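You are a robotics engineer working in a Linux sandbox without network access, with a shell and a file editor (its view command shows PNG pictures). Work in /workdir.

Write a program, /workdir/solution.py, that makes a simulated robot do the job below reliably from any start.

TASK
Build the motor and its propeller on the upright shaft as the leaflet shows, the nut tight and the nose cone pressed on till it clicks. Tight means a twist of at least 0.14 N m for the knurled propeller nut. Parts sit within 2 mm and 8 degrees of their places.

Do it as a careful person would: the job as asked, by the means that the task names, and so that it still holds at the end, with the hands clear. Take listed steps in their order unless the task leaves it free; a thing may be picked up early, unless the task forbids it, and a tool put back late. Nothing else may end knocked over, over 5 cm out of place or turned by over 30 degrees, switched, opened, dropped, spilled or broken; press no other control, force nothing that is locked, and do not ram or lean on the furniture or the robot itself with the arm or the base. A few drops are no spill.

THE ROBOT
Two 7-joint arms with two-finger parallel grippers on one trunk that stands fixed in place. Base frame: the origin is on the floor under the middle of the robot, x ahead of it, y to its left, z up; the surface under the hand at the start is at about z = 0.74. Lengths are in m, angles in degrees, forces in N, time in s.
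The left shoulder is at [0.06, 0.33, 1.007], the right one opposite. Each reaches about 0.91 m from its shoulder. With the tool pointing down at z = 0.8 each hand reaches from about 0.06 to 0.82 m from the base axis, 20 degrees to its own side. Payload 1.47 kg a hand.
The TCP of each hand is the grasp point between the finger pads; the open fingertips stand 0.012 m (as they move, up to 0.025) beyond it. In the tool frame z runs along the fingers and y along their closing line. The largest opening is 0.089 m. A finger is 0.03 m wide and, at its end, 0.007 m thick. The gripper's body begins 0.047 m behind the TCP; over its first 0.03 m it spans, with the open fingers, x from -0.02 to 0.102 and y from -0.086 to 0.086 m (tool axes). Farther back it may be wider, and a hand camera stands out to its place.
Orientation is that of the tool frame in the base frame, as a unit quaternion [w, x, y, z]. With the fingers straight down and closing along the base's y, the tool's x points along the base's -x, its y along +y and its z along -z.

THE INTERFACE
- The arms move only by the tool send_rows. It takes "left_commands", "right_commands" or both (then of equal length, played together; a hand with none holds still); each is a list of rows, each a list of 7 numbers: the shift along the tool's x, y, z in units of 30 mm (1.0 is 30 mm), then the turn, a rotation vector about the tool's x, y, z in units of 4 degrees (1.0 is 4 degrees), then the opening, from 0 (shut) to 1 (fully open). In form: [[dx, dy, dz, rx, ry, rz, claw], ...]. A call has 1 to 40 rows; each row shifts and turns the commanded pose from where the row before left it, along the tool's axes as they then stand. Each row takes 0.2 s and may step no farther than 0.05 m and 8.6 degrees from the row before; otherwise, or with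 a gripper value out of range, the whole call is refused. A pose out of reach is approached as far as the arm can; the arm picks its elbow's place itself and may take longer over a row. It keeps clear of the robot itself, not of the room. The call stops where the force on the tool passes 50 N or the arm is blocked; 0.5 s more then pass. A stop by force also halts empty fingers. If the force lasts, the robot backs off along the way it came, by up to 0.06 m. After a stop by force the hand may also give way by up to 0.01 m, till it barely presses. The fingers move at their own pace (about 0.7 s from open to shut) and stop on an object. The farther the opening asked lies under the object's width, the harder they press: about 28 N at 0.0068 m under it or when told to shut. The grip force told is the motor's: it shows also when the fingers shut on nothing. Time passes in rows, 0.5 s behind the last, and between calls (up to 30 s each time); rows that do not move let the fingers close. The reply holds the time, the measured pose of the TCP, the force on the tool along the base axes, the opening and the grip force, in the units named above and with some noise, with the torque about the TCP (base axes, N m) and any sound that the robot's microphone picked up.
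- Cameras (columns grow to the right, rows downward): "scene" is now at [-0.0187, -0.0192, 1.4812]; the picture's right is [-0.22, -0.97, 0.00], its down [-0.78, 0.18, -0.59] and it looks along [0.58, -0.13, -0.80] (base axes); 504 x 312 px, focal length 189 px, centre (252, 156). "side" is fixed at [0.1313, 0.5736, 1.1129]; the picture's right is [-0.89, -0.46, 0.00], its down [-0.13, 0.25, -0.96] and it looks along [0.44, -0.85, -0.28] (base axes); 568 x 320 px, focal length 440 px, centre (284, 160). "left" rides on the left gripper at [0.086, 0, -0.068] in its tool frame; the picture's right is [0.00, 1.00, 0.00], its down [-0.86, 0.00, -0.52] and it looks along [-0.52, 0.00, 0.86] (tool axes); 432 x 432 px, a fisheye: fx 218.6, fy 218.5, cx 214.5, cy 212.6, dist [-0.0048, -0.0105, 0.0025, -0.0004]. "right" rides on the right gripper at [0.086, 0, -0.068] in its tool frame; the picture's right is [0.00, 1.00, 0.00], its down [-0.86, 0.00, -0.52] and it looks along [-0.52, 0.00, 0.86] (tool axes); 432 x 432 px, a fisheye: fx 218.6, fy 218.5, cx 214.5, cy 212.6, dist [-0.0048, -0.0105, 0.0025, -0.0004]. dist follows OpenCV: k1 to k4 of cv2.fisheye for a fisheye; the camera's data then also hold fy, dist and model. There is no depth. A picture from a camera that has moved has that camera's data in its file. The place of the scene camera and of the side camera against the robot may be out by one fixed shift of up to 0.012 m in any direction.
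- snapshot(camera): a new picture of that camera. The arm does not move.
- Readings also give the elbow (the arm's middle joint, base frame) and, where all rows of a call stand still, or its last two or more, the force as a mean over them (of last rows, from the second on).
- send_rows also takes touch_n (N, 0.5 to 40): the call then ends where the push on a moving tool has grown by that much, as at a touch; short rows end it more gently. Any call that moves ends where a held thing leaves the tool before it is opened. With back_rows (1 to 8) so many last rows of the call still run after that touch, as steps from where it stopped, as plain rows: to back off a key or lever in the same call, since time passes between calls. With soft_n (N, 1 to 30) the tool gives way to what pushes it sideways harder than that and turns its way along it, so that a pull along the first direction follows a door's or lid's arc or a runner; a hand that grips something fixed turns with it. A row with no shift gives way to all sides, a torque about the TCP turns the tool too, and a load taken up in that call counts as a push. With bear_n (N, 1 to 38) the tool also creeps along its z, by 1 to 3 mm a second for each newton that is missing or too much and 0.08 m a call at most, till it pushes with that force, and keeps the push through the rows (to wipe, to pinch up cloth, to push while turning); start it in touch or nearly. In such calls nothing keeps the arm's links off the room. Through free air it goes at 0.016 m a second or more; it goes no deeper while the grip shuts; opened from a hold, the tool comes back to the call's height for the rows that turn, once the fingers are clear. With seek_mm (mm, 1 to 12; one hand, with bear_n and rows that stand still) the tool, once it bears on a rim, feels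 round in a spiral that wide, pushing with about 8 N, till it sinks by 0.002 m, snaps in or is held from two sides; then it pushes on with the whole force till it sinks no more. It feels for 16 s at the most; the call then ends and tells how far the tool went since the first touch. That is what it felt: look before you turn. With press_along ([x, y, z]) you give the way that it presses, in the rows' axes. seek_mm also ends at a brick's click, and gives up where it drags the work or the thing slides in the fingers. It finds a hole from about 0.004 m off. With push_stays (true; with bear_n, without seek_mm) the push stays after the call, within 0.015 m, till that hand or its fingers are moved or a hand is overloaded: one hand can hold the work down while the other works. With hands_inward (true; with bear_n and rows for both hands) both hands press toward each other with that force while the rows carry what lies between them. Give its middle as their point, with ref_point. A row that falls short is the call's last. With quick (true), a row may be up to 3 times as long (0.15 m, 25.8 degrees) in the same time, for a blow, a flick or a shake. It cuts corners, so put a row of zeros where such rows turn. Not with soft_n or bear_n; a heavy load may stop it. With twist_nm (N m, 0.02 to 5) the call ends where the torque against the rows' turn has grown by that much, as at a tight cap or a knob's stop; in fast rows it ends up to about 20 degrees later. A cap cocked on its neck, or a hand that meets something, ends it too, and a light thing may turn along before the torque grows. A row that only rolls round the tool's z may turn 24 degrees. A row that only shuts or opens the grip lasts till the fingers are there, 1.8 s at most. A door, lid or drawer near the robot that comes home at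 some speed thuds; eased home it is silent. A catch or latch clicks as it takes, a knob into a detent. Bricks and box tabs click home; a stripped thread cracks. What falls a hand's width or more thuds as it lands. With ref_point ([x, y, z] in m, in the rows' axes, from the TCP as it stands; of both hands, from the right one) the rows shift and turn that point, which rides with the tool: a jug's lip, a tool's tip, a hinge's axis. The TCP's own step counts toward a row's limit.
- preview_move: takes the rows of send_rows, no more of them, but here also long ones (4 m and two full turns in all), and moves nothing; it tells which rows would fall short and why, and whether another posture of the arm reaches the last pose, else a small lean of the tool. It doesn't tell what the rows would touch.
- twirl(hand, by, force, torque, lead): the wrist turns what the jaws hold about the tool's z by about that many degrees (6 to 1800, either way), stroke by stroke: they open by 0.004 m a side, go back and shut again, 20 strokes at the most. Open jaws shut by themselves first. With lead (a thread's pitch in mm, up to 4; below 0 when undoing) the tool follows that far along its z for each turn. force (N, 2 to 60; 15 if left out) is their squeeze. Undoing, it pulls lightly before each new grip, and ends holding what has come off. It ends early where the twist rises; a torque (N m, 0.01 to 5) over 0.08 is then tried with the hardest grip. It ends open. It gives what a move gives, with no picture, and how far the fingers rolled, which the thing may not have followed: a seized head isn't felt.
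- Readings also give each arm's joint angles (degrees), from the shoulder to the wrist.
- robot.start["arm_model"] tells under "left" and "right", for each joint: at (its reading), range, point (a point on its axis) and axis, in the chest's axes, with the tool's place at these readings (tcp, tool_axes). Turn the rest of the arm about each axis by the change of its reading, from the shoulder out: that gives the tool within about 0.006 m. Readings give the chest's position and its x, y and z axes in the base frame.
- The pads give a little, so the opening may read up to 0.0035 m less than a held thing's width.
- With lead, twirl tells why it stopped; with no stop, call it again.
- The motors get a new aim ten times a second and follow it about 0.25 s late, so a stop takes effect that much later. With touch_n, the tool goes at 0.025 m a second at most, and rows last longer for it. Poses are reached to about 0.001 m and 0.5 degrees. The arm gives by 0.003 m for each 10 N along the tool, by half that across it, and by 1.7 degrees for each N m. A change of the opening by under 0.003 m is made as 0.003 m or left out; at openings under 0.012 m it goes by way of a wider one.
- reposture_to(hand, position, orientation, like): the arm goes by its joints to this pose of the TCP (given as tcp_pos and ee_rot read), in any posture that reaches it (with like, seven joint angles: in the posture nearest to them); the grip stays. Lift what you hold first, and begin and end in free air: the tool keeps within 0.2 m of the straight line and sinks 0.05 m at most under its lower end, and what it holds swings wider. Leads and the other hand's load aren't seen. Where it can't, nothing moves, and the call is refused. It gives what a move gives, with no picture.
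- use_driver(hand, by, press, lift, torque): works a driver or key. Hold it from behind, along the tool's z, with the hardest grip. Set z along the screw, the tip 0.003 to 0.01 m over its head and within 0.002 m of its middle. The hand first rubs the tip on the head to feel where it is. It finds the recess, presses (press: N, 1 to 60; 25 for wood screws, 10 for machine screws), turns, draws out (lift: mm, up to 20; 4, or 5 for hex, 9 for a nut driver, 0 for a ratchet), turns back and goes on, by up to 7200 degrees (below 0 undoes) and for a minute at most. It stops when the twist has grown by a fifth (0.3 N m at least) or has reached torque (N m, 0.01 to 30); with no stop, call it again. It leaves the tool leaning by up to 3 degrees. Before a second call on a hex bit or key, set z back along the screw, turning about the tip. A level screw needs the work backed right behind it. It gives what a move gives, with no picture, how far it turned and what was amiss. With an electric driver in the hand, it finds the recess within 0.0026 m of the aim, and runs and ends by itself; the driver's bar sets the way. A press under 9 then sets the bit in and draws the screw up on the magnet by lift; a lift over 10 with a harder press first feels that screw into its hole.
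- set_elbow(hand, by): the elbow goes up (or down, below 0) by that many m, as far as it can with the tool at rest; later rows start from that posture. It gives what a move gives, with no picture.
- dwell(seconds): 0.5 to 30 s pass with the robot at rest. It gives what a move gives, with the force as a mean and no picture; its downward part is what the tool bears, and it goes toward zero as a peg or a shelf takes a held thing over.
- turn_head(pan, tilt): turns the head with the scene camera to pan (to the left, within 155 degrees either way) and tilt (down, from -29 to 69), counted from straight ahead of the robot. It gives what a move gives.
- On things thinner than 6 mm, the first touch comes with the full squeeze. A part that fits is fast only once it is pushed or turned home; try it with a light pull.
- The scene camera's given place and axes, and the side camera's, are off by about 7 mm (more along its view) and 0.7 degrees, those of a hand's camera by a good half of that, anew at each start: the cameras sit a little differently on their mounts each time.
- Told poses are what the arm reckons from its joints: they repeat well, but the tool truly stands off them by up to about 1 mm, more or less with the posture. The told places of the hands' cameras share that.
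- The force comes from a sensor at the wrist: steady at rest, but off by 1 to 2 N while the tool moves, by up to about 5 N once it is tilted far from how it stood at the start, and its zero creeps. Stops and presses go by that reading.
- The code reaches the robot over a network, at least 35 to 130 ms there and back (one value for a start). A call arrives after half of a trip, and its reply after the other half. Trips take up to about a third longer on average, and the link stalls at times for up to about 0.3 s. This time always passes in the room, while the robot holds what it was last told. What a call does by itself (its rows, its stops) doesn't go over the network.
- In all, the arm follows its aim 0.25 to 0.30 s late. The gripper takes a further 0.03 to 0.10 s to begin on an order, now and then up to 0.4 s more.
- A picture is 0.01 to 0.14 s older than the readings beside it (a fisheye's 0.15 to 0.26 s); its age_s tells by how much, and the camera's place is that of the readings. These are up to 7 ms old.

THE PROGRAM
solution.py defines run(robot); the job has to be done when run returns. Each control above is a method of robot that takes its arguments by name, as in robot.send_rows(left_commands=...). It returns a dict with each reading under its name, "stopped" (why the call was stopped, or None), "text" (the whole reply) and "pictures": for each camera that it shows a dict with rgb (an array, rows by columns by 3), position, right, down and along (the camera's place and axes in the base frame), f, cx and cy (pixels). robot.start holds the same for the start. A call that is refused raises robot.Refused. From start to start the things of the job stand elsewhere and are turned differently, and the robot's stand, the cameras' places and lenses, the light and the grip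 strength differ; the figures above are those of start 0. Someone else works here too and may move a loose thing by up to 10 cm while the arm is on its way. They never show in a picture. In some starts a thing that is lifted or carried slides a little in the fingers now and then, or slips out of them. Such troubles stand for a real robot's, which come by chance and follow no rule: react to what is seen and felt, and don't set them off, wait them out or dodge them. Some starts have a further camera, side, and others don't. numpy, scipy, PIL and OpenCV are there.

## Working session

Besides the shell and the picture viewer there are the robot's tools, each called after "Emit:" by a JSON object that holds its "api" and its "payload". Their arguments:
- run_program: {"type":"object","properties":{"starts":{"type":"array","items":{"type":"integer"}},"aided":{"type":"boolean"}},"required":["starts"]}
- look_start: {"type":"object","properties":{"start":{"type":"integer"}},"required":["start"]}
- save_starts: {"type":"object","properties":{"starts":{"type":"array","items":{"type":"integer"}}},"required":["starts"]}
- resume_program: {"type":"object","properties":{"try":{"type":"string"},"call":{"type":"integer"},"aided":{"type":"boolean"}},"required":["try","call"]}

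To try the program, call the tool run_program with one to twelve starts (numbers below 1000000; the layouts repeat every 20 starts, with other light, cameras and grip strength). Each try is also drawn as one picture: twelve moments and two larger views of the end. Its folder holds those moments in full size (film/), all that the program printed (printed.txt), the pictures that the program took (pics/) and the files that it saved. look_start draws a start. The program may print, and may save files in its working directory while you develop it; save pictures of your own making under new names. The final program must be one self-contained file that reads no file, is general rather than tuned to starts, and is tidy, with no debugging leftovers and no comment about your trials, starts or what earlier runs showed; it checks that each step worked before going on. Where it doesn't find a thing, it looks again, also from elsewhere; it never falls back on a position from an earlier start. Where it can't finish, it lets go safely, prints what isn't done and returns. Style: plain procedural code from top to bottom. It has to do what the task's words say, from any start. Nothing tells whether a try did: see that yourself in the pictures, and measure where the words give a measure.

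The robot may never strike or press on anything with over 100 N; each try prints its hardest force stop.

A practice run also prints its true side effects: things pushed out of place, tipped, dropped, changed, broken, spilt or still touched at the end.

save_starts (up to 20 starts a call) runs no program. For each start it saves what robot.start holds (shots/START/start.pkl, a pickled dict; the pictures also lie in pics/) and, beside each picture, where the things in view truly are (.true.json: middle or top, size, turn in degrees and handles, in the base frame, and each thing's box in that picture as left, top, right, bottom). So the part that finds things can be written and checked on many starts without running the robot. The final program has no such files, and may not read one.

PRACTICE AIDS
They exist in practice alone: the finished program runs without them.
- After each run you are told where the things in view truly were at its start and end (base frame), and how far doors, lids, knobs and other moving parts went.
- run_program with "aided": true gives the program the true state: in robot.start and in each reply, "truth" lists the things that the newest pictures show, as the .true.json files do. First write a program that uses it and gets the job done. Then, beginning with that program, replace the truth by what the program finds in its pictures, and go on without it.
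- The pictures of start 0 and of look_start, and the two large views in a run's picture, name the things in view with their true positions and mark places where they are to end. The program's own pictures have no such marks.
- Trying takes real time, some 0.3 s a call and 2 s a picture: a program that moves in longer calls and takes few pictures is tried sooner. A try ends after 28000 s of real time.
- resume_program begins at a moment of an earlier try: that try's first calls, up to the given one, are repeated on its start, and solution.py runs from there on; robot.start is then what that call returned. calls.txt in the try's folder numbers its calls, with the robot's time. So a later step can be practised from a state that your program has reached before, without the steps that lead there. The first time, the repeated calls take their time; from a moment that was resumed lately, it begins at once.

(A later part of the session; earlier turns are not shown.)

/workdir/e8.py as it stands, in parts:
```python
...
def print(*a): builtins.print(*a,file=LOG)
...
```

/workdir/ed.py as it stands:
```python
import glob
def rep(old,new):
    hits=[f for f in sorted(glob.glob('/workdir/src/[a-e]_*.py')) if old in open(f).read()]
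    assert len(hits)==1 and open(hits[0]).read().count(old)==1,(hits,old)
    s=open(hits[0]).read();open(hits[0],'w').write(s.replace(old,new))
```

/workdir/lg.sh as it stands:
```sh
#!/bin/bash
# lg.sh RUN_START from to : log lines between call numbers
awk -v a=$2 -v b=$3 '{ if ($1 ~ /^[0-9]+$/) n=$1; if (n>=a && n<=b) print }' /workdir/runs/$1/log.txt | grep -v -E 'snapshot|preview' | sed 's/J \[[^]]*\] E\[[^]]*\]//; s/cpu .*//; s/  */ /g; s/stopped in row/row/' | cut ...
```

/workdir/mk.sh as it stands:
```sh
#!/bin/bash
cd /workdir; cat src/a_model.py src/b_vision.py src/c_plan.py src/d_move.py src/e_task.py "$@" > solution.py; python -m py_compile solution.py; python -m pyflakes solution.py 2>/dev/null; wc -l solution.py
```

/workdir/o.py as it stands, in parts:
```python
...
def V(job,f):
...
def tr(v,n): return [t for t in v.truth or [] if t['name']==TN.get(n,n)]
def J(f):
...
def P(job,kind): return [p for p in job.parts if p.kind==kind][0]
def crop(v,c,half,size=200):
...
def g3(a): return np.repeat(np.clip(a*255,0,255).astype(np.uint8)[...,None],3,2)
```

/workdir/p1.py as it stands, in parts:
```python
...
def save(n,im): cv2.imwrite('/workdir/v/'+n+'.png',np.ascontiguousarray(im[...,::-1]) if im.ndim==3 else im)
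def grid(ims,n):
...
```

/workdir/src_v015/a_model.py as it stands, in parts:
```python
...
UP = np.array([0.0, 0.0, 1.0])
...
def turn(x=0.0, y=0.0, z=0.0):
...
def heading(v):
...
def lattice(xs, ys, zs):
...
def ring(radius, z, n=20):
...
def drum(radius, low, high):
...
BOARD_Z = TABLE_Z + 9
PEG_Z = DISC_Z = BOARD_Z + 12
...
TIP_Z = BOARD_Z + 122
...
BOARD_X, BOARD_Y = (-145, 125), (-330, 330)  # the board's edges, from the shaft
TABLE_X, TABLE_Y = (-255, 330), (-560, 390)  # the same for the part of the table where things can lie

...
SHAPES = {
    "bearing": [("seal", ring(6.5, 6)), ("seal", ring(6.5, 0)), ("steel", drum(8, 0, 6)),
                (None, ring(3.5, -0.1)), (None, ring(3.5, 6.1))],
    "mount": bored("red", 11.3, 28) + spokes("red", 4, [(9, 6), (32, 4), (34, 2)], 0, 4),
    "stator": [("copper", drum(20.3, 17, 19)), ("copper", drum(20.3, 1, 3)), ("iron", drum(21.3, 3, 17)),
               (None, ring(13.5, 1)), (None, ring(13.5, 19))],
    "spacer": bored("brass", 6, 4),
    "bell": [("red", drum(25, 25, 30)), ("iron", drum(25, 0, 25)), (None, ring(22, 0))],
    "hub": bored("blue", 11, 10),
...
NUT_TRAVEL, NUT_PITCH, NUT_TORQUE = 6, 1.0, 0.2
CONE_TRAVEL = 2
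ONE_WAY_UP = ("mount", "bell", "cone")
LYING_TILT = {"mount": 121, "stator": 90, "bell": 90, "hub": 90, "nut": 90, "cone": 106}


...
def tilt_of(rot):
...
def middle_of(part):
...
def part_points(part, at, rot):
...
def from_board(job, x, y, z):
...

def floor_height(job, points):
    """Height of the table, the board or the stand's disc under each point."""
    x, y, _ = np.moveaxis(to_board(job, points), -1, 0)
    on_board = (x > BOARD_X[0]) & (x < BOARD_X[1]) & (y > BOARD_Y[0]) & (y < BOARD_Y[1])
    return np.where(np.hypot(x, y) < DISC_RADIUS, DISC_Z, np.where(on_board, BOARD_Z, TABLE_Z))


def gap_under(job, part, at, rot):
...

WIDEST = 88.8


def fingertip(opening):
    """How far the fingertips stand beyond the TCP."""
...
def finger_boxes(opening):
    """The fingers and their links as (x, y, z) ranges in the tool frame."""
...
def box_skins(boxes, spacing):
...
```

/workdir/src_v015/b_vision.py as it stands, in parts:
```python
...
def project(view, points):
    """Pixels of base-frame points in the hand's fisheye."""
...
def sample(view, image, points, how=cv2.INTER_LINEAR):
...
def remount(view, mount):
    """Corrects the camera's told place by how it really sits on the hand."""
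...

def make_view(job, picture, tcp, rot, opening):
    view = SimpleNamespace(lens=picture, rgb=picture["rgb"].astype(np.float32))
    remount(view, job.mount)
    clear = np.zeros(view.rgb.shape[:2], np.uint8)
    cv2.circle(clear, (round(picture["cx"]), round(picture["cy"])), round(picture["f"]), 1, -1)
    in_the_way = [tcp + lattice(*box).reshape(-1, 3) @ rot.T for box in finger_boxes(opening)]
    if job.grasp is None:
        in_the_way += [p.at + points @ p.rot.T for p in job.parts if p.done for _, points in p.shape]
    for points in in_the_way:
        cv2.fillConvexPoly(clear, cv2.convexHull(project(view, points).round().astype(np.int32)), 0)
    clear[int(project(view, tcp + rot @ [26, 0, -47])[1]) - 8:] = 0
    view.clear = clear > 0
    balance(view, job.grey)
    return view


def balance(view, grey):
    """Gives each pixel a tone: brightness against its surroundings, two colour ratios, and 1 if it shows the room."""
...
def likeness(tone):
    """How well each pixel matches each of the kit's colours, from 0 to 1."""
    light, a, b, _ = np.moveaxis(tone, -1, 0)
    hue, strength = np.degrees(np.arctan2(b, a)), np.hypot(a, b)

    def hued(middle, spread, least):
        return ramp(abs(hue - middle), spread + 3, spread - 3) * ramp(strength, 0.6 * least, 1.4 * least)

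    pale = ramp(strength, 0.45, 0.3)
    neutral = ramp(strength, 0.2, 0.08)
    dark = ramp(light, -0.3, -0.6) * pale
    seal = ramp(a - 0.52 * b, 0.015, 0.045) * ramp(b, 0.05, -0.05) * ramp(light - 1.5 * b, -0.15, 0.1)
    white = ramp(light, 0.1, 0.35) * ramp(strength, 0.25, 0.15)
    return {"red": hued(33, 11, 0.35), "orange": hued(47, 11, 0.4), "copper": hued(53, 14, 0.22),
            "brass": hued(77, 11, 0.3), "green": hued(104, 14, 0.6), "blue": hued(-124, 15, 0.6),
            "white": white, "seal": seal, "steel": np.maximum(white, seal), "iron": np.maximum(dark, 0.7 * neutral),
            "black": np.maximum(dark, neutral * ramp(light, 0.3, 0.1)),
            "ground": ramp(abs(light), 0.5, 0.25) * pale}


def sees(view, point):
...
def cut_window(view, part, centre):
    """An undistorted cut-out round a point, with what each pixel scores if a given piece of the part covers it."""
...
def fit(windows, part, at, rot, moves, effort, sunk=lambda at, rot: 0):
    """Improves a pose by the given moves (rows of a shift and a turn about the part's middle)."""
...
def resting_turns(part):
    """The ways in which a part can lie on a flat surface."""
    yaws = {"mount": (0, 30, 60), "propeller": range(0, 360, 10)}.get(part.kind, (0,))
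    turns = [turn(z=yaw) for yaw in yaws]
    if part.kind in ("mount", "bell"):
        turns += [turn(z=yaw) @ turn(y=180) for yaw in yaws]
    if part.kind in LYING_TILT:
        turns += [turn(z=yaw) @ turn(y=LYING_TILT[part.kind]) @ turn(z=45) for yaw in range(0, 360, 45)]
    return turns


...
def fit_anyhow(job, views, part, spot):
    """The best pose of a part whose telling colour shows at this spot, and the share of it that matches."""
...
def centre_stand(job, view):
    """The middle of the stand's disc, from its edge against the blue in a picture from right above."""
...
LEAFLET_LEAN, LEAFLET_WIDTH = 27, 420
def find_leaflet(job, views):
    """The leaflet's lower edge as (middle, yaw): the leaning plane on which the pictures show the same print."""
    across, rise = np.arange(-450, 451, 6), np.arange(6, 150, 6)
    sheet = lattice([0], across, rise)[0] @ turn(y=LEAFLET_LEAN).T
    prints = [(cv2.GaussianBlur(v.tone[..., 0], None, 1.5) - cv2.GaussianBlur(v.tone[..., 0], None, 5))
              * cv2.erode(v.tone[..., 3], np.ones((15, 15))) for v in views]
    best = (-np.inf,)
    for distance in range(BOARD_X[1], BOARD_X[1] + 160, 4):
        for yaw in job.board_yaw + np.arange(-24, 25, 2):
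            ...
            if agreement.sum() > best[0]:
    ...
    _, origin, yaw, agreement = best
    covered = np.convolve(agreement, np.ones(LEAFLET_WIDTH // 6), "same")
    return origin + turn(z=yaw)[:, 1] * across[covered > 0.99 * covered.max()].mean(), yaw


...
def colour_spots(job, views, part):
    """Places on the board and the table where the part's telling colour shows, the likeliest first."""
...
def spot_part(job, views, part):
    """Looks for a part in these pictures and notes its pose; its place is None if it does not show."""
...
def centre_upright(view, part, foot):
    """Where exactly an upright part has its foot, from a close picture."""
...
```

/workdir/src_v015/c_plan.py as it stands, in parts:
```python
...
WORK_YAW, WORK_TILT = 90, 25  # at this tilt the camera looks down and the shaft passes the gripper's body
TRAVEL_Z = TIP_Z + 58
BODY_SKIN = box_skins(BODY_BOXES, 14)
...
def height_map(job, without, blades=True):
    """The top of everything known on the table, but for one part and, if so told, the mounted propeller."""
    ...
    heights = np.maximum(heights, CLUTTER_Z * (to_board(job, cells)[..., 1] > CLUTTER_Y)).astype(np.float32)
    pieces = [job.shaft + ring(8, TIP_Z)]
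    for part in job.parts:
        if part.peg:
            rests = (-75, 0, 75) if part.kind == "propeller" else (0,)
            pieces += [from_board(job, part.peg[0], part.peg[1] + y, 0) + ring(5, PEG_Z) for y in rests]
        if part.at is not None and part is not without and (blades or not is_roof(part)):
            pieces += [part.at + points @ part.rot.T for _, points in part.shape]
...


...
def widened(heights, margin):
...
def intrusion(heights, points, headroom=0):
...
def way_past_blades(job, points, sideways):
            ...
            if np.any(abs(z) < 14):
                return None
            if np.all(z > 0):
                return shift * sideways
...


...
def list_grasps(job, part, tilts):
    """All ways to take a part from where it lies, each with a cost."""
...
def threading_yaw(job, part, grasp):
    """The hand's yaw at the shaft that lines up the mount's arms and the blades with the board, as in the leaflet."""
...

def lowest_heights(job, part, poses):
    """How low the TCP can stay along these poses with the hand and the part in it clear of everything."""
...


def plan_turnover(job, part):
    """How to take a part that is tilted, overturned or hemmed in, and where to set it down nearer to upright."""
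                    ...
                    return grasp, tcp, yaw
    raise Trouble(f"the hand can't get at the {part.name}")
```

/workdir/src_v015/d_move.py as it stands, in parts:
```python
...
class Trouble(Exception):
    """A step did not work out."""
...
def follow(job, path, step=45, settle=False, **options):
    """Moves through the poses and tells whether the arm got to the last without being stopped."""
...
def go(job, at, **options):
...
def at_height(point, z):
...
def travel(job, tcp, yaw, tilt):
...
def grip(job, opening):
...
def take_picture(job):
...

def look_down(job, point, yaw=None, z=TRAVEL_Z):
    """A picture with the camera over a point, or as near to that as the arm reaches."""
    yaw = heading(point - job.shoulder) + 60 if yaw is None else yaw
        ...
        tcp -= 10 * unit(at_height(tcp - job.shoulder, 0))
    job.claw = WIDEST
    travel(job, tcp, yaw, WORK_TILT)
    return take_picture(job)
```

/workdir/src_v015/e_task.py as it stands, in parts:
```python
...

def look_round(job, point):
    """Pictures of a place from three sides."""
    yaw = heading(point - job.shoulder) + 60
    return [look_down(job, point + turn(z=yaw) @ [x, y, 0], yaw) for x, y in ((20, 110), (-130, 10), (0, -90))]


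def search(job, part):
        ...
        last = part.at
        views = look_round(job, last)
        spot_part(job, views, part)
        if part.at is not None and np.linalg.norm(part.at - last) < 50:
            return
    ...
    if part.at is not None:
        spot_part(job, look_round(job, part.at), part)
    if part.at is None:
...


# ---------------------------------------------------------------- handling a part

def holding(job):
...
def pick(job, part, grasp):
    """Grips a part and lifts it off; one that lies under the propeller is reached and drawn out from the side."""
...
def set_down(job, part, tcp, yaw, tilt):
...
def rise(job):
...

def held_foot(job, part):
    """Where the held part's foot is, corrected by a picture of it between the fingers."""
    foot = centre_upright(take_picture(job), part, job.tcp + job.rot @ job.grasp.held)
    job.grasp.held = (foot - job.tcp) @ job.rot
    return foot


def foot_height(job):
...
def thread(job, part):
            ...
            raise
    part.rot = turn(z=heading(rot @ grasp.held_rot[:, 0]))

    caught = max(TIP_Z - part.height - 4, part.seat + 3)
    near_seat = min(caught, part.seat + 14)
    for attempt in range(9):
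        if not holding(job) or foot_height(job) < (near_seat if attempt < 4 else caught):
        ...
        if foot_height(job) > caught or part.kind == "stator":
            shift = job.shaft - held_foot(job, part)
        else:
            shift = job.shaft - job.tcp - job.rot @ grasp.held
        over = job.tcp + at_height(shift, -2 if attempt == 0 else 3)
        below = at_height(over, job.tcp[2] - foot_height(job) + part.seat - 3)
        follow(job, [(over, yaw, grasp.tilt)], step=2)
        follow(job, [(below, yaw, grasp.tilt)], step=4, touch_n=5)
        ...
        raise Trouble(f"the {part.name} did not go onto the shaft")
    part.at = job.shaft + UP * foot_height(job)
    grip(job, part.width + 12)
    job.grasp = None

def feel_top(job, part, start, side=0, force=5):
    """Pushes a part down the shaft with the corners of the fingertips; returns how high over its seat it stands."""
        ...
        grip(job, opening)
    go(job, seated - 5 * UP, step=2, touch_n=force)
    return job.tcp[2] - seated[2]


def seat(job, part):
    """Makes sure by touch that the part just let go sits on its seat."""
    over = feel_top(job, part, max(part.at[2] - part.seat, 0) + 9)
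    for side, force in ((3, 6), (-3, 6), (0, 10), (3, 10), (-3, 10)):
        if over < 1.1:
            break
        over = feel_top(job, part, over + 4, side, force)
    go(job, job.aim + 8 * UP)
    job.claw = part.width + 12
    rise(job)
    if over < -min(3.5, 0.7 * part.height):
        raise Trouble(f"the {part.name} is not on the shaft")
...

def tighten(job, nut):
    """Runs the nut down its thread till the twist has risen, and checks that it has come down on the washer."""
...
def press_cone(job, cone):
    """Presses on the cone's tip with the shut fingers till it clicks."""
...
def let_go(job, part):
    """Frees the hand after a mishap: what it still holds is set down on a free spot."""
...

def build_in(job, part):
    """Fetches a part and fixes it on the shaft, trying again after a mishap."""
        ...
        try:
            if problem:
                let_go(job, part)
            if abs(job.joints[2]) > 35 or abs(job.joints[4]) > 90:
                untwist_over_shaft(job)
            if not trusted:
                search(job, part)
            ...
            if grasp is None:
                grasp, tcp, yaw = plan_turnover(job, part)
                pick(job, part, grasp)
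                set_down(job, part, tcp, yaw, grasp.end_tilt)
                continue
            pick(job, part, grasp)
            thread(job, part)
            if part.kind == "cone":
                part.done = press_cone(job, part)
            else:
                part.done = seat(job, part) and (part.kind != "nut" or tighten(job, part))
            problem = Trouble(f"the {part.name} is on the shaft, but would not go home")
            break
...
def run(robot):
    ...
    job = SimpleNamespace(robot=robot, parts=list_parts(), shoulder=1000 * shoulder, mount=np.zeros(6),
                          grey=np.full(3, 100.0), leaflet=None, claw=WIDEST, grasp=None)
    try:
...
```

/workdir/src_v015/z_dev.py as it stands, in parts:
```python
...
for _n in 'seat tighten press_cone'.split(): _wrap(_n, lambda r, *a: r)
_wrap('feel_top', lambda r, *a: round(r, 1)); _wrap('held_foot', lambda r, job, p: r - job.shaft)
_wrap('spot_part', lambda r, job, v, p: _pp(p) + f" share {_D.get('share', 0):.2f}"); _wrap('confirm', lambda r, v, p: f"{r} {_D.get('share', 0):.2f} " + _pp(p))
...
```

```bash
cd /workdir && cat > t9.py <<'E'
from o import *
ims=[]
def show(run,kind,ns,half,c=None):
    job=J(f'runs/{run}/job.pkl')
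    fs=[f for f in sorted(glob.glob(f'runs/{run}/p0*')) if ns[0]<=int(f.split('/')[-1][1:5])<=ns[1]]
    views=[V(job,f) for f in fs]
    T=[t for v in views for t in tr(v,kind)]
    c=np.array(T[-1]['centre'])*1000 if c is None else np.array(c,float)
    vs=sorted((v for v in views if sees(v,c)),key=lambda v:np.linalg.norm(v.eye-c))[:3]
    print(run,kind,c,[(v.f.split('/')[-1][:5],round(np.linalg.norm(v.eye-c))) for v in vs])
    ims.extend(([crop(v,c,half,200)[1] for v in vs]+[np.zeros((200,200,3),np.uint8)]*3)[:3])
if __name__=='__main__':
    show('016_start70','bell',(200,208),45);show('016_start70','bell',(230,238),45)
    show('016_start74','bell',(211,219),45);show('016_start74','bell',(241,249),45)
    show('016_start72','bell',(230,260),45)
    show('016_start63','spacer',(230,250),25);show('016_start60','spacer',(330,359),25);show('016_start60','spacer',(150,175),25,(566,106,755))
    save('a',grid(ims,6))
E
python t9.py
```

```text
016_start70 bell [469. -46. 764.] [('p0208', 155), ('p0204', 274), ('p0200', 282)]
016_start70 bell [ 525. -114.  764.] [('p0238', 158), ('p0234', 276), ('p0230', 282)]
016_start74 bell [515. 127. 764.] [('p0219', 161), ('p0215', 276), ('p0211', 286)]
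016_start74 bell [537. -58. 764.] [('p0249', 160), ('p0245', 279), ('p0241', 285)]
016_start72 bell [456. -98. 774.] [('p0248', 255), ('p0240', 275), ('p0244', 283)]
016_start63 spacer [615. 100. 763.] [('p0235', 283), ('p0249', 317), ('p0245', 338)]
016_start60 spacer [531. -14. 755.] [('p0338', 269), ('p0332', 301), ('p0334', 332)]
016_start60 spacer [566. 106. 755.] [('p0164', 151), ('p0170', 334), ('p0152', 339)]
```

View /workdir/v/a.png

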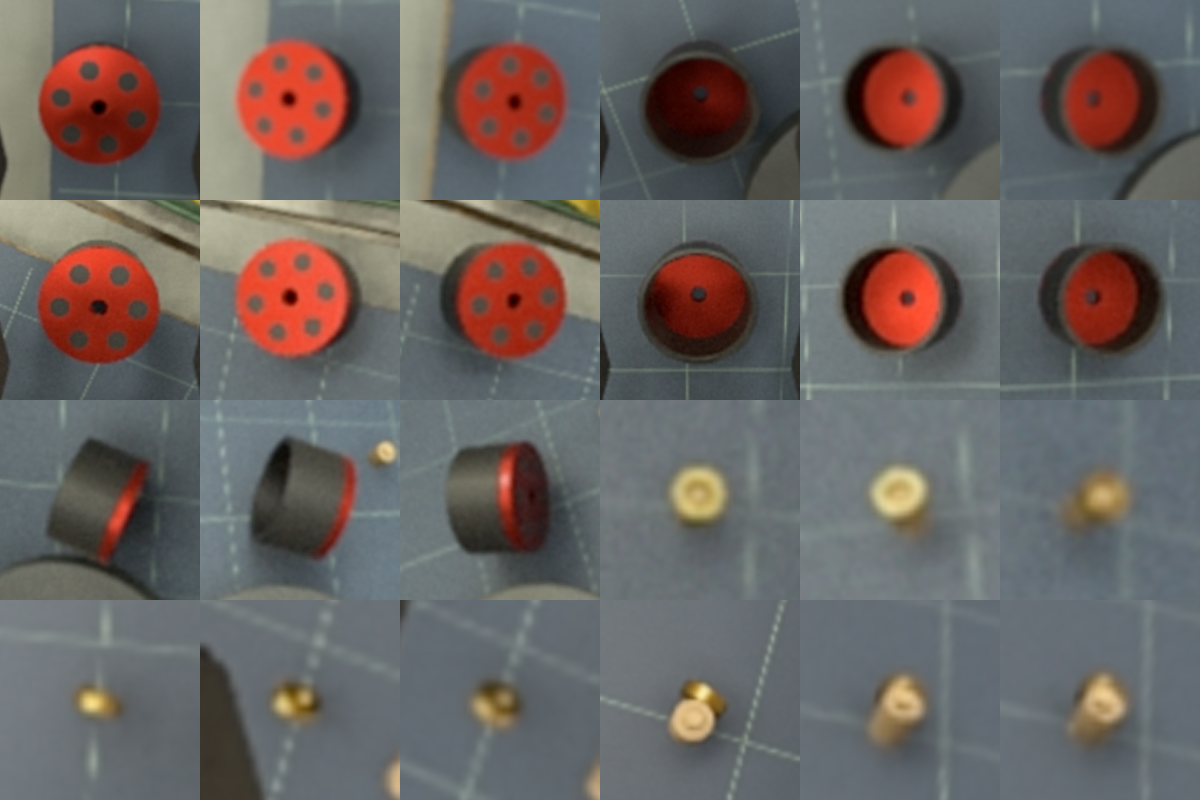

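```bash
cd /workdir && cat > t10.py <<'E'
from o import *
ims=[]
def show(run,ns,c,half=16,k=2):
    job=J(f'runs/{run}/job.pkl');c=np.array(c,float)
    fs=[f for f in sorted(glob.glob(f'runs/{run}/p0*')) if ns[0]<=int(f.split('/')[-1][1:5])<=ns[1]]
    vs=sorted((v for v in (V(job,f) for f in fs) if sees(v,c)),key=lambda v:np.linalg.norm(v.eye-c))
    vs=[v for i,v in enumerate(vs) if all(np.linalg.norm(v.eye-u.eye)>20 for u in vs[:i])][:k]
    for v in vs:
        pts,im=crop(v,c,half,120);t=sample(v,v.tone,pts);L=likeness(t)
        s=np.hypot(t[...,1],t[...,2]);m=(t[...,2]>0.6*t[...,2].max());h=np.degrees(np.arctan2(t[...,2],t[...,1]))[m]
        print(run,c,round(np.linalg.norm(v.eye-c)),'hue',np.percentile(h,[10,50,90]).round(),'str',np.percentile(s[m],[10,50,90]))
        ims.extend([im,g3(L['brass'])])
show('016_start63',(262,420),(579,-19,751),k=4)
show('016_start63',(262,420),(615,-20,758))
show('016_start63',(262,420),(615,-400,768),22)
show('016_start60',(330,359),(531,-14,755))
show('016_start60',(330,359),(565,-20,758))
for s in (40,41,43,45):
    sh=J(f'runs/015_start{s}/job.pkl').shaft
    show(f'015_start{s}',(90,135),sh+(75,250,763),k=1);show(f'015_start{s}',(90,135),sh+(75,130,758),k=1)
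save('a',grid(ims,8))
E
python t10.py
```

```text
016_start63 [579. -19. 751.] 285 hue [55. 59. 61.] str [0.22 0.25 0.31]
016_start63 [579. -19. 751.] 295 hue [83. 86. 88.] str [0.26 0.31 0.36]
016_start63 [579. -19. 751.] 305 hue [66. 68. 70.] str [0.37 0.45 0.51]
016_start63 [579. -19. 751.] 307 hue [73. 75. 78.] str [0.4  0.5  0.58]
016_start63 [615. -20. 758.] 278 hue [62. 65. 66.] str [0.31 0.39 0.43]
016_start63 [615. -20. 758.] 280 hue [63. 65. 67.] str [0.24 0.29 0.34]
016_start63 [ 615. -400.  768.] 273 hue [78. 79. 80.] str [0.96 1.13 1.43]
016_start63 [ 615. -400.  768.] 280 hue [78. 78. 79.] str [0.77 0.9  1.11]
016_start60 [531. -14. 755.] 269 hue [72. 77. 79.] str [0.43 0.52 0.63]
016_start60 [531. -14. 755.] 301 hue [75. 77. 78.] str [0.64 0.78 0.93]
016_start60 [565. -20. 758.] 266 hue [64. 66. 68.] str [0.31 0.39 0.45]
016_start60 [565. -20. 758.] 294 hue [64. 66. 67.] str [0.31 0.38 0.45]
015_start40 [565.35 100.19 763.  ] 144 hue [75. 76. 77.] str [0.83 0.93 1.12]
015_start40 [565.35 -19.81 758.  ] 178 hue [64. 66. 67.] str [0.41 0.52 0.56]
015_start41 [614.02 100.64 763.  ] 148 hue [75. 78. 81.] str [0.64 0.76 0.93]
015_start41 [614.02 -19.36 758.  ] 179 hue [64. 67. 68.] str [0.4  0.5  0.55]
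015_start43 [615.2  100.08 763.  ] 144 hue [76. 80. 84.] str [0.66 0.76 0.89]
015_start43 [615.2  -19.92 758.  ] 179 hue [64. 66. 68.] str [0.39 0.48 0.53]
015_start45 [615.2  100.37 763.  ] 142 hue [75. 79. 82.] str [0.57 0.69 0.83]
015_start45 [615.2  -19.63 758.  ] 179 hue [65. 67. 69.] str [0.42 0.48 0.55]
```

View /workdir/v/a.png

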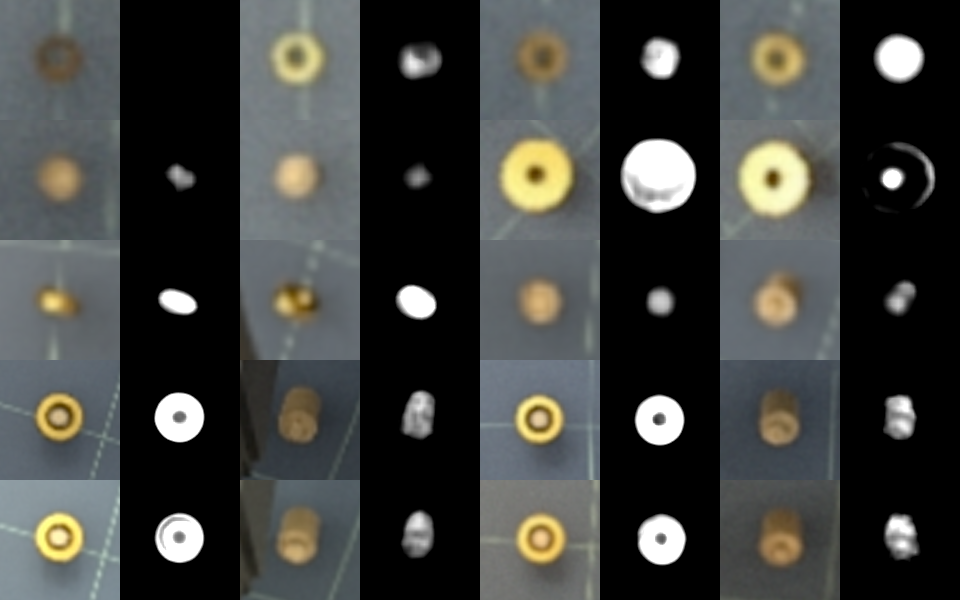

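```bash
cd /workdir && grep -c 'bear,seek' runs/01[345]_*/log.txt | grep -v ':0'; grep -h '\* feel_top' runs/01[45]_*/log.txt | awk '{print $3}' | sort -n | awk '{a[NR]=$1} END {print NR, a[1],a[2],a[int(NR/2)],a[NR-12],a[NR-6],a[NR-3],a[NR]}'
cat > t11.py <<'E'
from o import *
job=J('runs/016_start63/job.pkl');job.failed_yaws=[]
kind=sys.argv[1];part=P(job,kind)
for p in job.parts:
    if p is part: break
    p.done=True;p.at=job.shaft+UP*p.seat;p.rot=turn(z=90)
for y in range(-150,-20,15):
    row=''
    for x in range(-60,91,15):
        part.at=job.shaft+[x,y,0];part.rot=np.eye(3);f=floor_height(job,part_points(part,part.at,part.rot));part.at[2]=f.max()
        if np.ptp(f)>0 and floor_height(job,part.at)<f.max() or np.hypot(x,y)<30: row+='   .';continue
        g=list_grasps(job,part,(-35,-25,-12,0,12,25,35,48,60))
        row+=f'{min(x.cost for x in g):4.0f}' if g else '   X'
    print(f'{y:5d}',row)
E
python t11.py washer & python t11.py nut > /tmp/n.txt; wait; cat /tmp/n.txt
```

```text
runs/013_start26/log.txt:1
runs/013_start27/log.txt:1
runs/013_start28/log.txt:1
runs/013_start33/log.txt:1
runs/013_start34/log.txt:3
runs/014_start13/log.txt:2
runs/014_start24/log.txt:2
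runs/014_start35/log.txt:1
runs/014_start36/log.txt:1
runs/014_start38/log.txt:1
runs/015_start40/log.txt:1
runs/015_start42/log.txt:3
runs/015_start43/log.txt:1
runs/015_start45/log.txt:2
runs/015_start48/log.txt:3
runs/015_start49/log.txt:2
runs/015_start50/log.txt:2
runs/015_start54/log.txt:2
219 -2.2 -2.0 -0.2 0.5 0.7 0.7 3.3
 -150   10   9  14   X   X   X  10   9  13  11   9
 -135   10   9  64   X   X   X  62   9   9   9  12
 -120   10  10  62   X   X   X   X   9  10  13   9
 -105   10  10  62   X   X   X   X  10  61  10   8
  -90   10  12  66   X   X   X   X  10   9   9   8
  -75   12   X   X   X   .   X   X  13  10   9   8
  -60   63   .   .   X   X   X   .   .  13  11   8
  -45    .  12   X   X   X   X   X  12   .   X  12
  -30    .   X   X   X   X   X   X  20   .   X   X
 -150    1   1   2   3   2   4   2   2   2   1   1
 -135    2   1   2   4   3   4   3   2   2   1   2
 -120    2   2   3   4   6   6   3   2   2   2   1
 -105    2   2   3   3   5   6   3   2   2   2   1
  -90    2   2   4   7  10  11   7   3   2   2   1
  -75    2   2   7   .   .   .  12   3   3   2   1
  -60    2   .   .   5  16   8   .   .   2   4   1
  -45    .   3   4  11   X  14   7   3   .   7   7
  -30    .   3   6   X   X   X  19   3   .   6   X
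```

```bash
cd /workdir && for f in runs/01[45]_*/log.txt; do awk '/^==/ {p=$2 $3} /bear,seek/ {printf "%s ", p}' $f; done; echo; n=$(grep 'bear,seek' runs/015_start48/log.txt | awk '{print $1}'); for k in $n; do ./lg.sh 015_start48 $((k-7)) $((k+3)) 125 | sed 's/ y[0-9-]* t[0-9-]* / /'; echo; done | cut -c1-120
```

```text
upperbearing bell upperbearing nosecone backplate nosecone nosecone nosecone backplate propeller nosecone propeller drivehub nosecone spacer washer nosecone lowerbearing nosecone drivehub washer spacer nosecone 
121 thread 195.6 [ 561.7 -125.3 851.6] F [0.2, 0.0, 0.2] w12.6 T[ 564 -116 833]/0 
122 thread 198.3 [ 539.6 -210. 898. ] F [0.0, 0.1, 0.2] w12.6 T[ 539 -200 879]/0 
 * held_foot [ -1.3 -0.4 877.3] 
124 thread 199.4 [ 540.6 -209. 895.8] F [0.4, 0.2, 0.2] w12.6 T[ 540 -199 877]/1 
125 thread touc 201.9 [ 540.8 -209.5 863.4] F [0.0, -0.3, 0.5] w12.6 T[ 540 -200 845]/0 row 10: TOUCH
126 thread 202.9 [ 540.8 -209.9 866. ] F [-0.2, -0.1, 0.1] w12.6 T[ 541 -200 847]/1 
127 thread touc 204.0 [ 540.9 -209.6 863.6] F [-0.4, -0.2, 1.1] w12.6 T[ 541 -200 845]/1 row 3: TOUCH
128 thread bear,seek,pres 212.9 [ 540.3 -209.8 832. ] F [0.6, 1.1, 1.4] w12.6 T[ 540 -200 813]/1 row 5: it sank and b
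129 thread 214.3 [ 540.4 -209.8 832. ] F [0.4, -0.1, 0.1] w24.4 T[ 540 -200 809]/0 
130 feel_top 215.3 [ 540.4 -202.2 853.5] F [0.0, -0.4, -0.1] w24.4 T[ 540 -200 809]/0 
131 feel_top 216.7 [ 540.4 -202.3 853.4] F [0.1, -0.1, 0.2] w8.9 T[ 540 -200 809]/0 

226 thread 357.3 [ 540.3 -209.9 898.6] F [0.2, 0.0, 0.8] w18.1 T[ 540 -200 879]/1 
 * held_foot [ -1. 0.8 877.5] 
228 thread 358.5 [ 541.6 -211.3 896.6] F [0.2, 0.1, 0.1] w18.1 T[ 541 -201 877]/1 
229 thread touc 359.9 [ 541.4 -210.4 890.8] F [0.0, 0.2, 0.7] w18.1 T[ 541 -200 871]/1 row 4: TOUCH
 * held_foot [ -0.1 0.2 869.7] 
231 thread 360.9 [ 541. -210.3 893.7] F [0.1, 0.1, 0.7] w18.1 T[ 541 -200 874]/0 
232 thread touc 362.1 [ 541.3 -210.2 891. ] F [0.1, 0.3, 0.8] w18.1 T[ 541 -200 871]/1 row 3: TOUCH
233 thread bear,seek,pres 366.1 [ 541. -210.4 866.7] F [-0.3, 0.9, 2.3] w18.1 T[ 541 -200 847]/0 row 5: it sank and b
234 thread 367.5 [ 541. -210.4 866.7] F [0.0, 0.4, 1.0] w30.7 T[ 540 -200 843]/0 
235 feel_top 368.4 [ 540.8 -201.9 887. ] F [0.3, 0.2, 0.7] w30.7 T[ 540 -200 843]/0 
236 feel_top 369.8 [ 541. -201.5 886. ] F [0.2, 0.2, 0.6] w10.0 T[ 540 -200 843]/0 

287 thread 587.2 [ 540.1 -201.1 907.4] F [0.5, 0.5, 0.8] w26.3 T[ 540 -200 895]/0 
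 * held_foot [ -0.7 0.4 877.8] 
289 thread 588.2 [ 541.2 -201.1 905.2] F [0.4, 0.6, 0.8] w26.3 T[ 541 -201 893]/0 
290 thread touc 589.5 [ 540.8 -200.9 899.2] F [-0.1, 0.3, 1.5] w26.3 T[ 540 -201 887]/0 row 4: TOUCH
 * held_foot [ -0.4 0.5 869.6] 
292 thread 590.5 [ 540.6 -202. 901.9] F [0.1, 0.5, 0.6] w26.3 T[ 540 -202 889]/1 
293 thread touc 591.7 [ 541. -201.7 899.4] F [-0.9, 0.8, 1.8] w26.3 T[ 541 -201 887]/1 row 3: TOUCH
294 thread bear,seek,pres 595.9 [ 540.4 -200.8 892.3] F [-0.2, 0.7, 2.3] w26.3 T[ 540 -200 880]/1 row 5: it sank and 
295 thread 597.3 [ 540.4 -200.8 892.3] F [0.2, 0.2, 0.8] w38.5 T[ 540 -200 880]/0 
296 press_cone 598.2 [ 541.1 -201. 929.2] F [0.3, 0.7, 0.6] w38.5 T[ 540 -200 880]/0 
297 press_cone 600.0 [ 540.7 -200. 935.6] F [0.6, 0.5, 0.8] w0.0 T[ 540 -200 880]/0 
```

```bash
cd /workdir && python - <<'E'
from ed import rep
# --- model
rep('''("iron", drum(25, 0, 25)), (None, ring(22, 0))],''','''("iron", drum(25, 0, 25)), ("red or iron", ring(22, 0))],''')
rep('TABLE_X, TABLE_Y = (-255, 330), (-560, 390)','TABLE_X, TABLE_Y = (-255, 330), (-560, 368)')
rep('''LYING_TILT = {"mount": 121, "stator": 90, "bell": 90, "hub": 90, "nut": 90, "cone": 106}
''','''LYING_TILT = {**dict.fromkeys(SHAPES, 90), "mount": 121, "cone": 106}
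''')
rep('''    if part.kind in LYING_TILT:
''','''    if part.kind != "propeller":
''')
rep('''def floor_height(job, points):''','''def peg_places(job):
    """Where the board's pegs stand; the propeller's blades rest on two of their own."""
    return [from_board(job, part.peg[0], part.peg[1] + y, 0) for part in job.parts if part.peg
            for y in ((-75, 0, 75) if part.kind == "propeller" else (0,))]


def floor_height(job, points):''')
rep('''    pieces = [job.shaft + ring(8, TIP_Z)]
    for part in job.parts:
        if part.peg:
            rests = (-75, 0, 75) if part.kind == "propeller" else (0,)
            pieces += [from_board(job, part.peg[0], part.peg[1] + y, 0) + ring(5, PEG_Z) for y in rests]
''','''    pieces = [job.shaft + ring(8, TIP_Z)] + [peg + ring(5, PEG_Z) for peg in peg_places(job)]
    for part in job.parts:
''')
# --- vision
rep('''    view = SimpleNamespace(lens=picture, rgb=picture["rgb"].astype(np.float32))
    remount(view, job.mount)
    clear = np.zeros(view.rgb.shape[:2], np.uint8)
    cv2.circle(clear, (round(picture["cx"]), round(picture["cy"])), round(picture["f"]), 1, -1)
    in_the_way = [tcp + lattice(*box).reshape(-1, 3) @ rot.T for box in finger_boxes(opening)]
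    if job.grasp is None:
        in_the_way += [p.at + points @ p.rot.T for p in job.parts if p.done for _, points in p.shape]
    for points in in_the_way:
        cv2.fillConvexPoly(clear, cv2.convexHull(project(view, points).round().astype(np.int32)), 0)
    clear[int(project(view, tcp + rot @ [26, 0, -47])[1]) - 8:] = 0
    view.clear = clear > 0
    balance(view, job.grey)
    return view
''','''    """A picture without the gripper and the parts already built in, and with bare pegs blended into the board."""
    view = SimpleNamespace(lens=picture, rgb=picture["rgb"].astype(np.float32))
    remount(view, job.mount)
    in_the_way = [tcp + lattice(*box).reshape(-1, 3) @ rot.T for box in finger_boxes(opening)]
    if job.grasp is None:
        in_the_way += [p.at + points @ p.rot.T for p in job.parts if p.done for _, points in p.shape]
    row, column = np.indices(view.rgb.shape[:2])
    view.clear = (np.hypot(column - picture["cx"], row - picture["cy"]) < picture["f"]) & ~covered(view, in_the_way)
    view.clear &= row < project(view, tcp + rot @ [26, 0, -47])[1] - 9
    balance(view, job.grey)
    if job.leaflet:
        pegs = covered(view, [peg + drum(7, BOARD_Z - 2, PEG_Z + 3) for peg in peg_places(job)])
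        view.tone[pegs, :3] *= 1 - likeness(view.tone[pegs])["wood"][:, None]
    return view
''')
rep('''def make_view(job''','''def covered(view, solids):
    """The pixels on which these convex things show."""
    mask = np.zeros(view.rgb.shape[:2], np.uint8)
    for points in solids:
        cv2.fillConvexPoly(mask, cv2.convexHull(project(view, points).round().astype(np.int32)), 1)
    return mask > 0


def make_view(job''')
rep('''    covered = np.convolve(agreement, np.ones(LEAFLET_WIDTH // 6), "same")
    return origin + turn(z=yaw)[:, 1] * across[covered > 0.99 * covered.max()].mean(), yaw''','''    spanned = np.convolve(agreement, np.ones(LEAFLET_WIDTH // 6), "same")
    return origin + turn(z=yaw)[:, 1] * across[spanned > 0.99 * spanned.max()].mean(), yaw''')
rep('''    return {"red": hued(33, 11, 0.35), "orange": hued(47, 11, 0.4), "copper": hued(53, 14, 0.22),
            "brass": hued(77, 11, 0.3), "green": hued(104, 14, 0.6), "blue": hued(-124, 15, 0.6),
            "white": white, "seal": seal, "steel": np.maximum(white, seal), "iron": np.maximum(dark, 0.7 * neutral),
''','''    red, iron = hued(33, 11, 0.35), np.maximum(dark, 0.7 * neutral)
    return {"red": red, "orange": hued(47, 11, 0.4), "copper": hued(53, 14, 0.22), "wood": hued(62, 10, 0.1),
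            "brass": hued(77, 19, 0.3), "green": hued(104, 14, 0.6), "blue": hued(-124, 15, 0.6), "white": white,
            "seal": seal, "steel": np.maximum(white, seal), "iron": iron, "red or iron": np.maximum(red, iron),
''')
# --- looking from close by
rep('''def lowest_heights(job, part, poses):''','''def lowest_look(job, tcp, rot):
    """How low the TCP can come at this place with the open hand well clear of everything."""
    heights = np.maximum(widened(height_map(job, None), 20), BOARD_Z + 30)
    skin = np.vstack([BODY_SKIN, box_skins(finger_boxes(WIDEST), 8)])
    return intrusion(heights, at_height(tcp, 0) + skin @ rot.T, 25)


def lowest_heights(job, part, poses):''')
rep('''def look_down(job, point, yaw=None, z=TRAVEL_Z):
    """A picture with the camera over a point, or as near to that as the arm reaches."""''','''def look_down(job, point, yaw=None, z=TRAVEL_Z, close=False):
    """A picture with the camera over a point, or as near to that as the arm reaches."""''')
rep('''    job.claw = WIDEST
    travel(job, tcp, yaw, WORK_TILT)
''','''    if close:
        tcp[2] = min(z, lowest_look(job, tcp, rot))
    job.claw = WIDEST
    travel(job, tcp, yaw, WORK_TILT)
''')
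rep('''def look_round(job, point):
    """Pictures of a place from three sides."""
    yaw = heading(point - job.shoulder) + 60
    return [look_down(job, point + turn(z=yaw) @ [x, y, 0], yaw) for x, y in ((20, 110), (-130, 10), (0, -90))]
''','''def look_round(job, part):
    """Pictures of a part's place from three sides; a small part is looked at from closer by."""
    yaw, small = heading(part.at - job.shoulder) + 60, part.width < 26 and part.kind not in ("mount", "propeller")
    offsets = np.array([[20, 110, 0], [-130, 10, 0], [0, -90, 0]]) * (0.6 if small else 1)
    return [look_down(job, part.at + turn(z=yaw) @ offset, yaw, close=small) for offset in offsets]
''')
rep('''        views = look_round(job, last)
        spot_part(job, views, part)
''','''        spot_part(job, look_round(job, part), part)
''')
rep("spot_part(job, look_round(job, part.at), part)","spot_part(job, look_round(job, part), part)")
rep('''# ---------------------------------------------------------------- handling a part
''','''def check_stand(job):
    """Looks whether the stand has been pushed along the board."""
    job.claw = WIDEST
    travel(job, job.shaft + UP * TRAVEL_Z, job.board_yaw + WORK_YAW, WORK_TILT)
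    middle = centre_stand(job, take_picture(job))
    if np.linalg.norm(middle - job.shaft) > 1.2:
        job.shaft = middle


# ---------------------------------------------------------------- handling a part
''')
# --- threading
rep('''def held_foot(job, part):
    """Where the held part's foot is, corrected by a picture of it between the fingers."""
    foot = centre_upright(take_picture(job), part, job.tcp + job.rot @ job.grasp.held)
    job.grasp.held = (foot - job.tcp) @ job.rot
    return foot
''','''def check_hold(job, part):
    """Notes from a picture how the part sits between the fingers by now."""
    view, grasp = take_picture(job), job.grasp
    foot = centre_upright(view, part, job.tcp + job.rot @ grasp.held)
    grasp.held = (foot - job.tcp) @ job.rot
    if part.kind == "propeller":
        rot = fit([cut_window(view, part, foot)], part, foot, job.rot @ grasp.held_rot, 2 * np.eye(6)[5:], 30)[2]
        grasp.held_rot = job.rot.T @ rot
''')
rep('''    part.rot = turn(z=heading(rot @ grasp.held_rot[:, 0]))

    caught = max(TIP_Z - part.height - 4, part.seat + 3)
    near_seat = min(caught, part.seat + 14)
''','''
    lowest = part.seat - 3
    if grasp.tilt < WORK_TILT:
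        lowest = max(lowest, TIP_Z - PALM_ROOM + rot[2] @ grasp.held)
    caught = max(TIP_Z - part.height - 4, part.seat + 3)
    near_seat = min(caught, lowest + 17)
''')
rep('''            shift = job.shaft - held_foot(job, part)
        else:
            shift = job.shaft - job.tcp - job.rot @ grasp.held
        over = job.tcp + at_height(shift, -2 if attempt == 0 else 3)
        below = at_height(over, job.tcp[2] - foot_height(job) + part.seat - 3)
''','''            check_hold(job, part)
        yaw = threading_yaw(job, part, grasp)
        to_foot = turn(z=yaw - job.yaw) @ job.rot @ grasp.held
        over = at_height(job.shaft - to_foot, job.tcp[2] + (-2 if attempt == 0 else 3))
        below = at_height(over, lowest - to_foot[2])
''')
rep('''    part.at = job.shaft + UP * foot_height(job)
    grip(job, part.width + 12)''','''    part.at, part.rot = job.shaft + UP * foot_height(job), turn(z=heading(job.rot @ grasp.held_rot[:, 0]))
    grip(job, part.width + 12)''')
rep('''WIDEST = 88.8
''','''WIDEST = 88.8
PALM_ROOM = 42  # how far behind the TCP the shaft may reach between the fingers
''')
rep('''    go(job, seated - 5 * UP, step=2, touch_n=force)
    return job.tcp[2] - seated[2]
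''','''    go(job, seated - 7 * UP, step=2, touch_n=force)
    return job.tcp[2] - seated[2] if job.stopped else -np.inf
''')
rep('''def seat(job, part):
    """Makes sure by touch that the part just let go sits on its seat."""
    over = feel_top(job, part, max(part.at[2] - part.seat, 0) + 9)
    for side, force in ((3, 6), (-3, 6), (0, 10), (3, 10), (-3, 10)):
        if over < 1.1:
            break
        over = feel_top(job, part, over + 4, side, force)
    go(job, job.aim + 8 * UP)
    job.claw = part.width + 12
    rise(job)
''','''def leave_shaft(job, part):
    go(job, job.aim + 8 * UP)
    grip(job, part.width + 12)
    rise(job)


def seat(job, part):
    """Makes sure by touch that the part just let go sits on its seat."""
    over = feel_top(job, part, max(part.at[2] - part.seat, 0) + 9)
    for side, force in ((3, 6), (-3, 6), (0, 10), (3, 10), (-3, 10)):
        if over < 1.1:
            break
        if side == 0:
            leave_shaft(job, part)
            check_stand(job)
        over = feel_top(job, part, over + 4, side, force)
    leave_shaft(job, part)
''')
rep('''def tighten(job, nut):''','''def swing_propeller(job, aside):
    """Leads a blade of the mounted but still loose propeller a quarter turn aside, or back again."""
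    propeller = next(filter(is_roof, job.parts))
    yaws = job.board_yaw + np.linspace(90, 0, 19)[::1 if aside else -1]
    arc = [(middle_of(propeller) + turn(z=yaw) @ [-70, 0, fingertip(BLADE_ROOM) - 8], yaw, 0) for yaw in yaws]
    job.claw = BLADE_ROOM + 30
    travel(job, arc[0][0] + 25 * UP, yaws[0], 0)
    if not follow(job, arc[:1], step=5, touch_n=5):
        raise Trouble("the fingers did not get round the propeller's blade")
    grip(job, BLADE_ROOM)
    follow(job, arc, touch_n=6)
    propeller.rot, job.blades_aside = turn(z=job.yaw), aside
    grip(job, BLADE_ROOM + 15)
    rise(job)


def tighten(job, nut):''')
rep('''CONE_TRAVEL = 2
''','''BLADE_ROOM = 23  # an opening that holds a blade loosely
''')
rep('''    raise Trouble(f"the hand can't get at the {part.name}")
''','''    return None
''')
rep('''def build_in(job, part):''','''def bring_within_reach(job, part):
    """Does one step toward having a part upright and free."""
    plan = plan_turnover(job, part)
    if plan:
        grasp, tcp, yaw = plan
        pick(job, part, grasp)
        set_down(job, part, tcp, yaw, grasp.end_tilt)
    elif part.kind in ("washer", "nut") and not job.blades_aside:
        swing_propeller(job, aside=True)
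    else:
        raise Trouble(f"the hand can't get at the {part.name}")


def drive_home(job, part):
    """Brings a part that is on the shaft into its place, and tells whether that worked."""
    if part.kind == "cone":
        return press_cone(job, part)
    if not seat(job, part):
        return False
    if job.blades_aside:
        swing_propeller(job, aside=False)
    return part.kind != "nut" or tighten(job, part)


def build_in(job, part):''')
rep('''                grasp, tcp, yaw = plan_turnover(job, part)
                pick(job, part, grasp)
                set_down(job, part, tcp, yaw, grasp.end_tilt)
                continue
''','''                bring_within_reach(job, part)
                continue
''')
rep('''            if part.kind == "cone":
                part.done = press_cone(job, part)
            else:
                part.done = seat(job, part) and (part.kind != "nut" or tighten(job, part))
''','''            part.done = drive_home(job, part)
''')
rep('''            if problem:
                let_go(job, part)
''','''            if problem:
                let_go(job, part)
                check_stand(job)
                problem = None
''')
rep("claw=WIDEST, grasp=None)","claw=WIDEST, grasp=None, blades_aside=False)")
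E
sed -i "s/_wrap('held_foot', lambda r, job, p: r - job.shaft)/_wrap('check_hold', lambda r, job, p: f\"{job.tcp + job.rot @ job.grasp.held - job.shaft} {heading(job.rot @ job.grasp.held_rot[:, 0]):.0f}\"); _wrap('centre_stand', lambda r, job, v: r - job.shaft); _wrap('swing_propeller')/; s/lambda r, \*a: f\"{_pg(r\[0\])} ->/lambda r, *a: r and f\"{_pg(r[0])} ->/" src/z_dev.py
./mk.sh src/z_dev.py src/y_drop.py; grep -n CONE_TRAVEL src/*.py
cat > t12.py <<'E'
from o import *
def test(run,kind,ns,jobn=None):
    fs=[f for f in sorted(glob.glob(f'runs/{run}/p0*')) if ns[0]<=int(f.split('/')[-1][1:5])<=ns[1]]
    job=J(f"runs/{run}/job_{int(fs[-1].split('/')[-1][1:5])}.pkl");part=[p for p in job.parts if p.kind==kind and not p.done][0];job.grasp=None
    views=[V(job,f) for f in fs]
    T=[(np.array(t['centre'])*1000,t['tilt']) for t in tr(views[-1],kind) or tr(views[0],kind) or [t for v in views for t in tr(v,kind)][:1]];print(run,kind,len(views),T)
    for spot in colour_spots(job,views,part):
        sh,at,rot=fit_anyhow(job,views,part,spot)
        if sh>0.05: print('    ',round(sh,2),(at+rot[:,2]*part.height/2).round(1),round(tilt_of(rot)),round(gap_under(job,part,at,rot),1))
    return job,part,views
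if __name__=='__main__':
    test('016_start70','bell',(200,204));test('016_start70','bell',(218,228));test('016_start70','bell',(230,234))
    test('016_start74','bell',(211,215));test('016_start74','bell',(241,245))
    ns=[int(f.split('/')[-1][1:5]) for f in sorted(glob.glob('runs/016_start63/p*spacer_search*'))]
    test('016_start63','spacer',(ns[0],ns[5]));test('016_start63','spacer',(ns[6],ns[11]))
    ns=[int(f.split('/')[-1][1:5]) for f in sorted(glob.glob('runs/016_start60/p*spacer_search*'))]
    test('016_start60','spacer',(ns[0],ns[5]));test('016_start60','spacer',(ns[-12],ns[-7]))
E
python t12.py
```

```text
1441 solution.py
016_start70 bell 3 [(array([469., -46., 764.]), 0)]
     0.89 [468.9 -45.9 764. ] 0 0.0
     0.89 [468.7 -45.9 764. ] 0 0.0
     0.89 [468.9 -46.1 764. ] 0 0.0
     0.89 [468.9 -46.3 764. ] 0 0.0
016_start70 bell 6 [(array([ 525., -114.,  764.]), 180)]
     0.14 [ 494.4 -571.5  800.5] 90 35.8
016_start70 bell 3 [(array([ 525., -114.,  764.]), 180)]
016_start74 bell 3 [(array([515., 127., 764.]), 0)]
     0.84 [515.  128.2 764. ] 0 0.0
     0.84 [514.9 128.  764. ] 0 0.0
016_start74 bell 3 [(array([537., -58., 764.]), 180)]
016_start63 spacer 6 [(array([579., -19., 751.]), 0)]
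016_start63 spacer 6 [(array([579., -19., 751.]), 0)]
     0.15 [ 615.9 -400.1  773.1] 22 20.0
     0.23 [ 456.2 -213.2  764.1] 77 8.8
     0.25 [ 617.5 -400.9  755.8] 58 0.7
016_start60 spacer 6 [(array([566., 107., 755.]), 90)]
016_start60 spacer 6 [(array([531., -14., 755.]), 90)]
     0.13 [529.3 -14.4 755.6] 90 0.6
```

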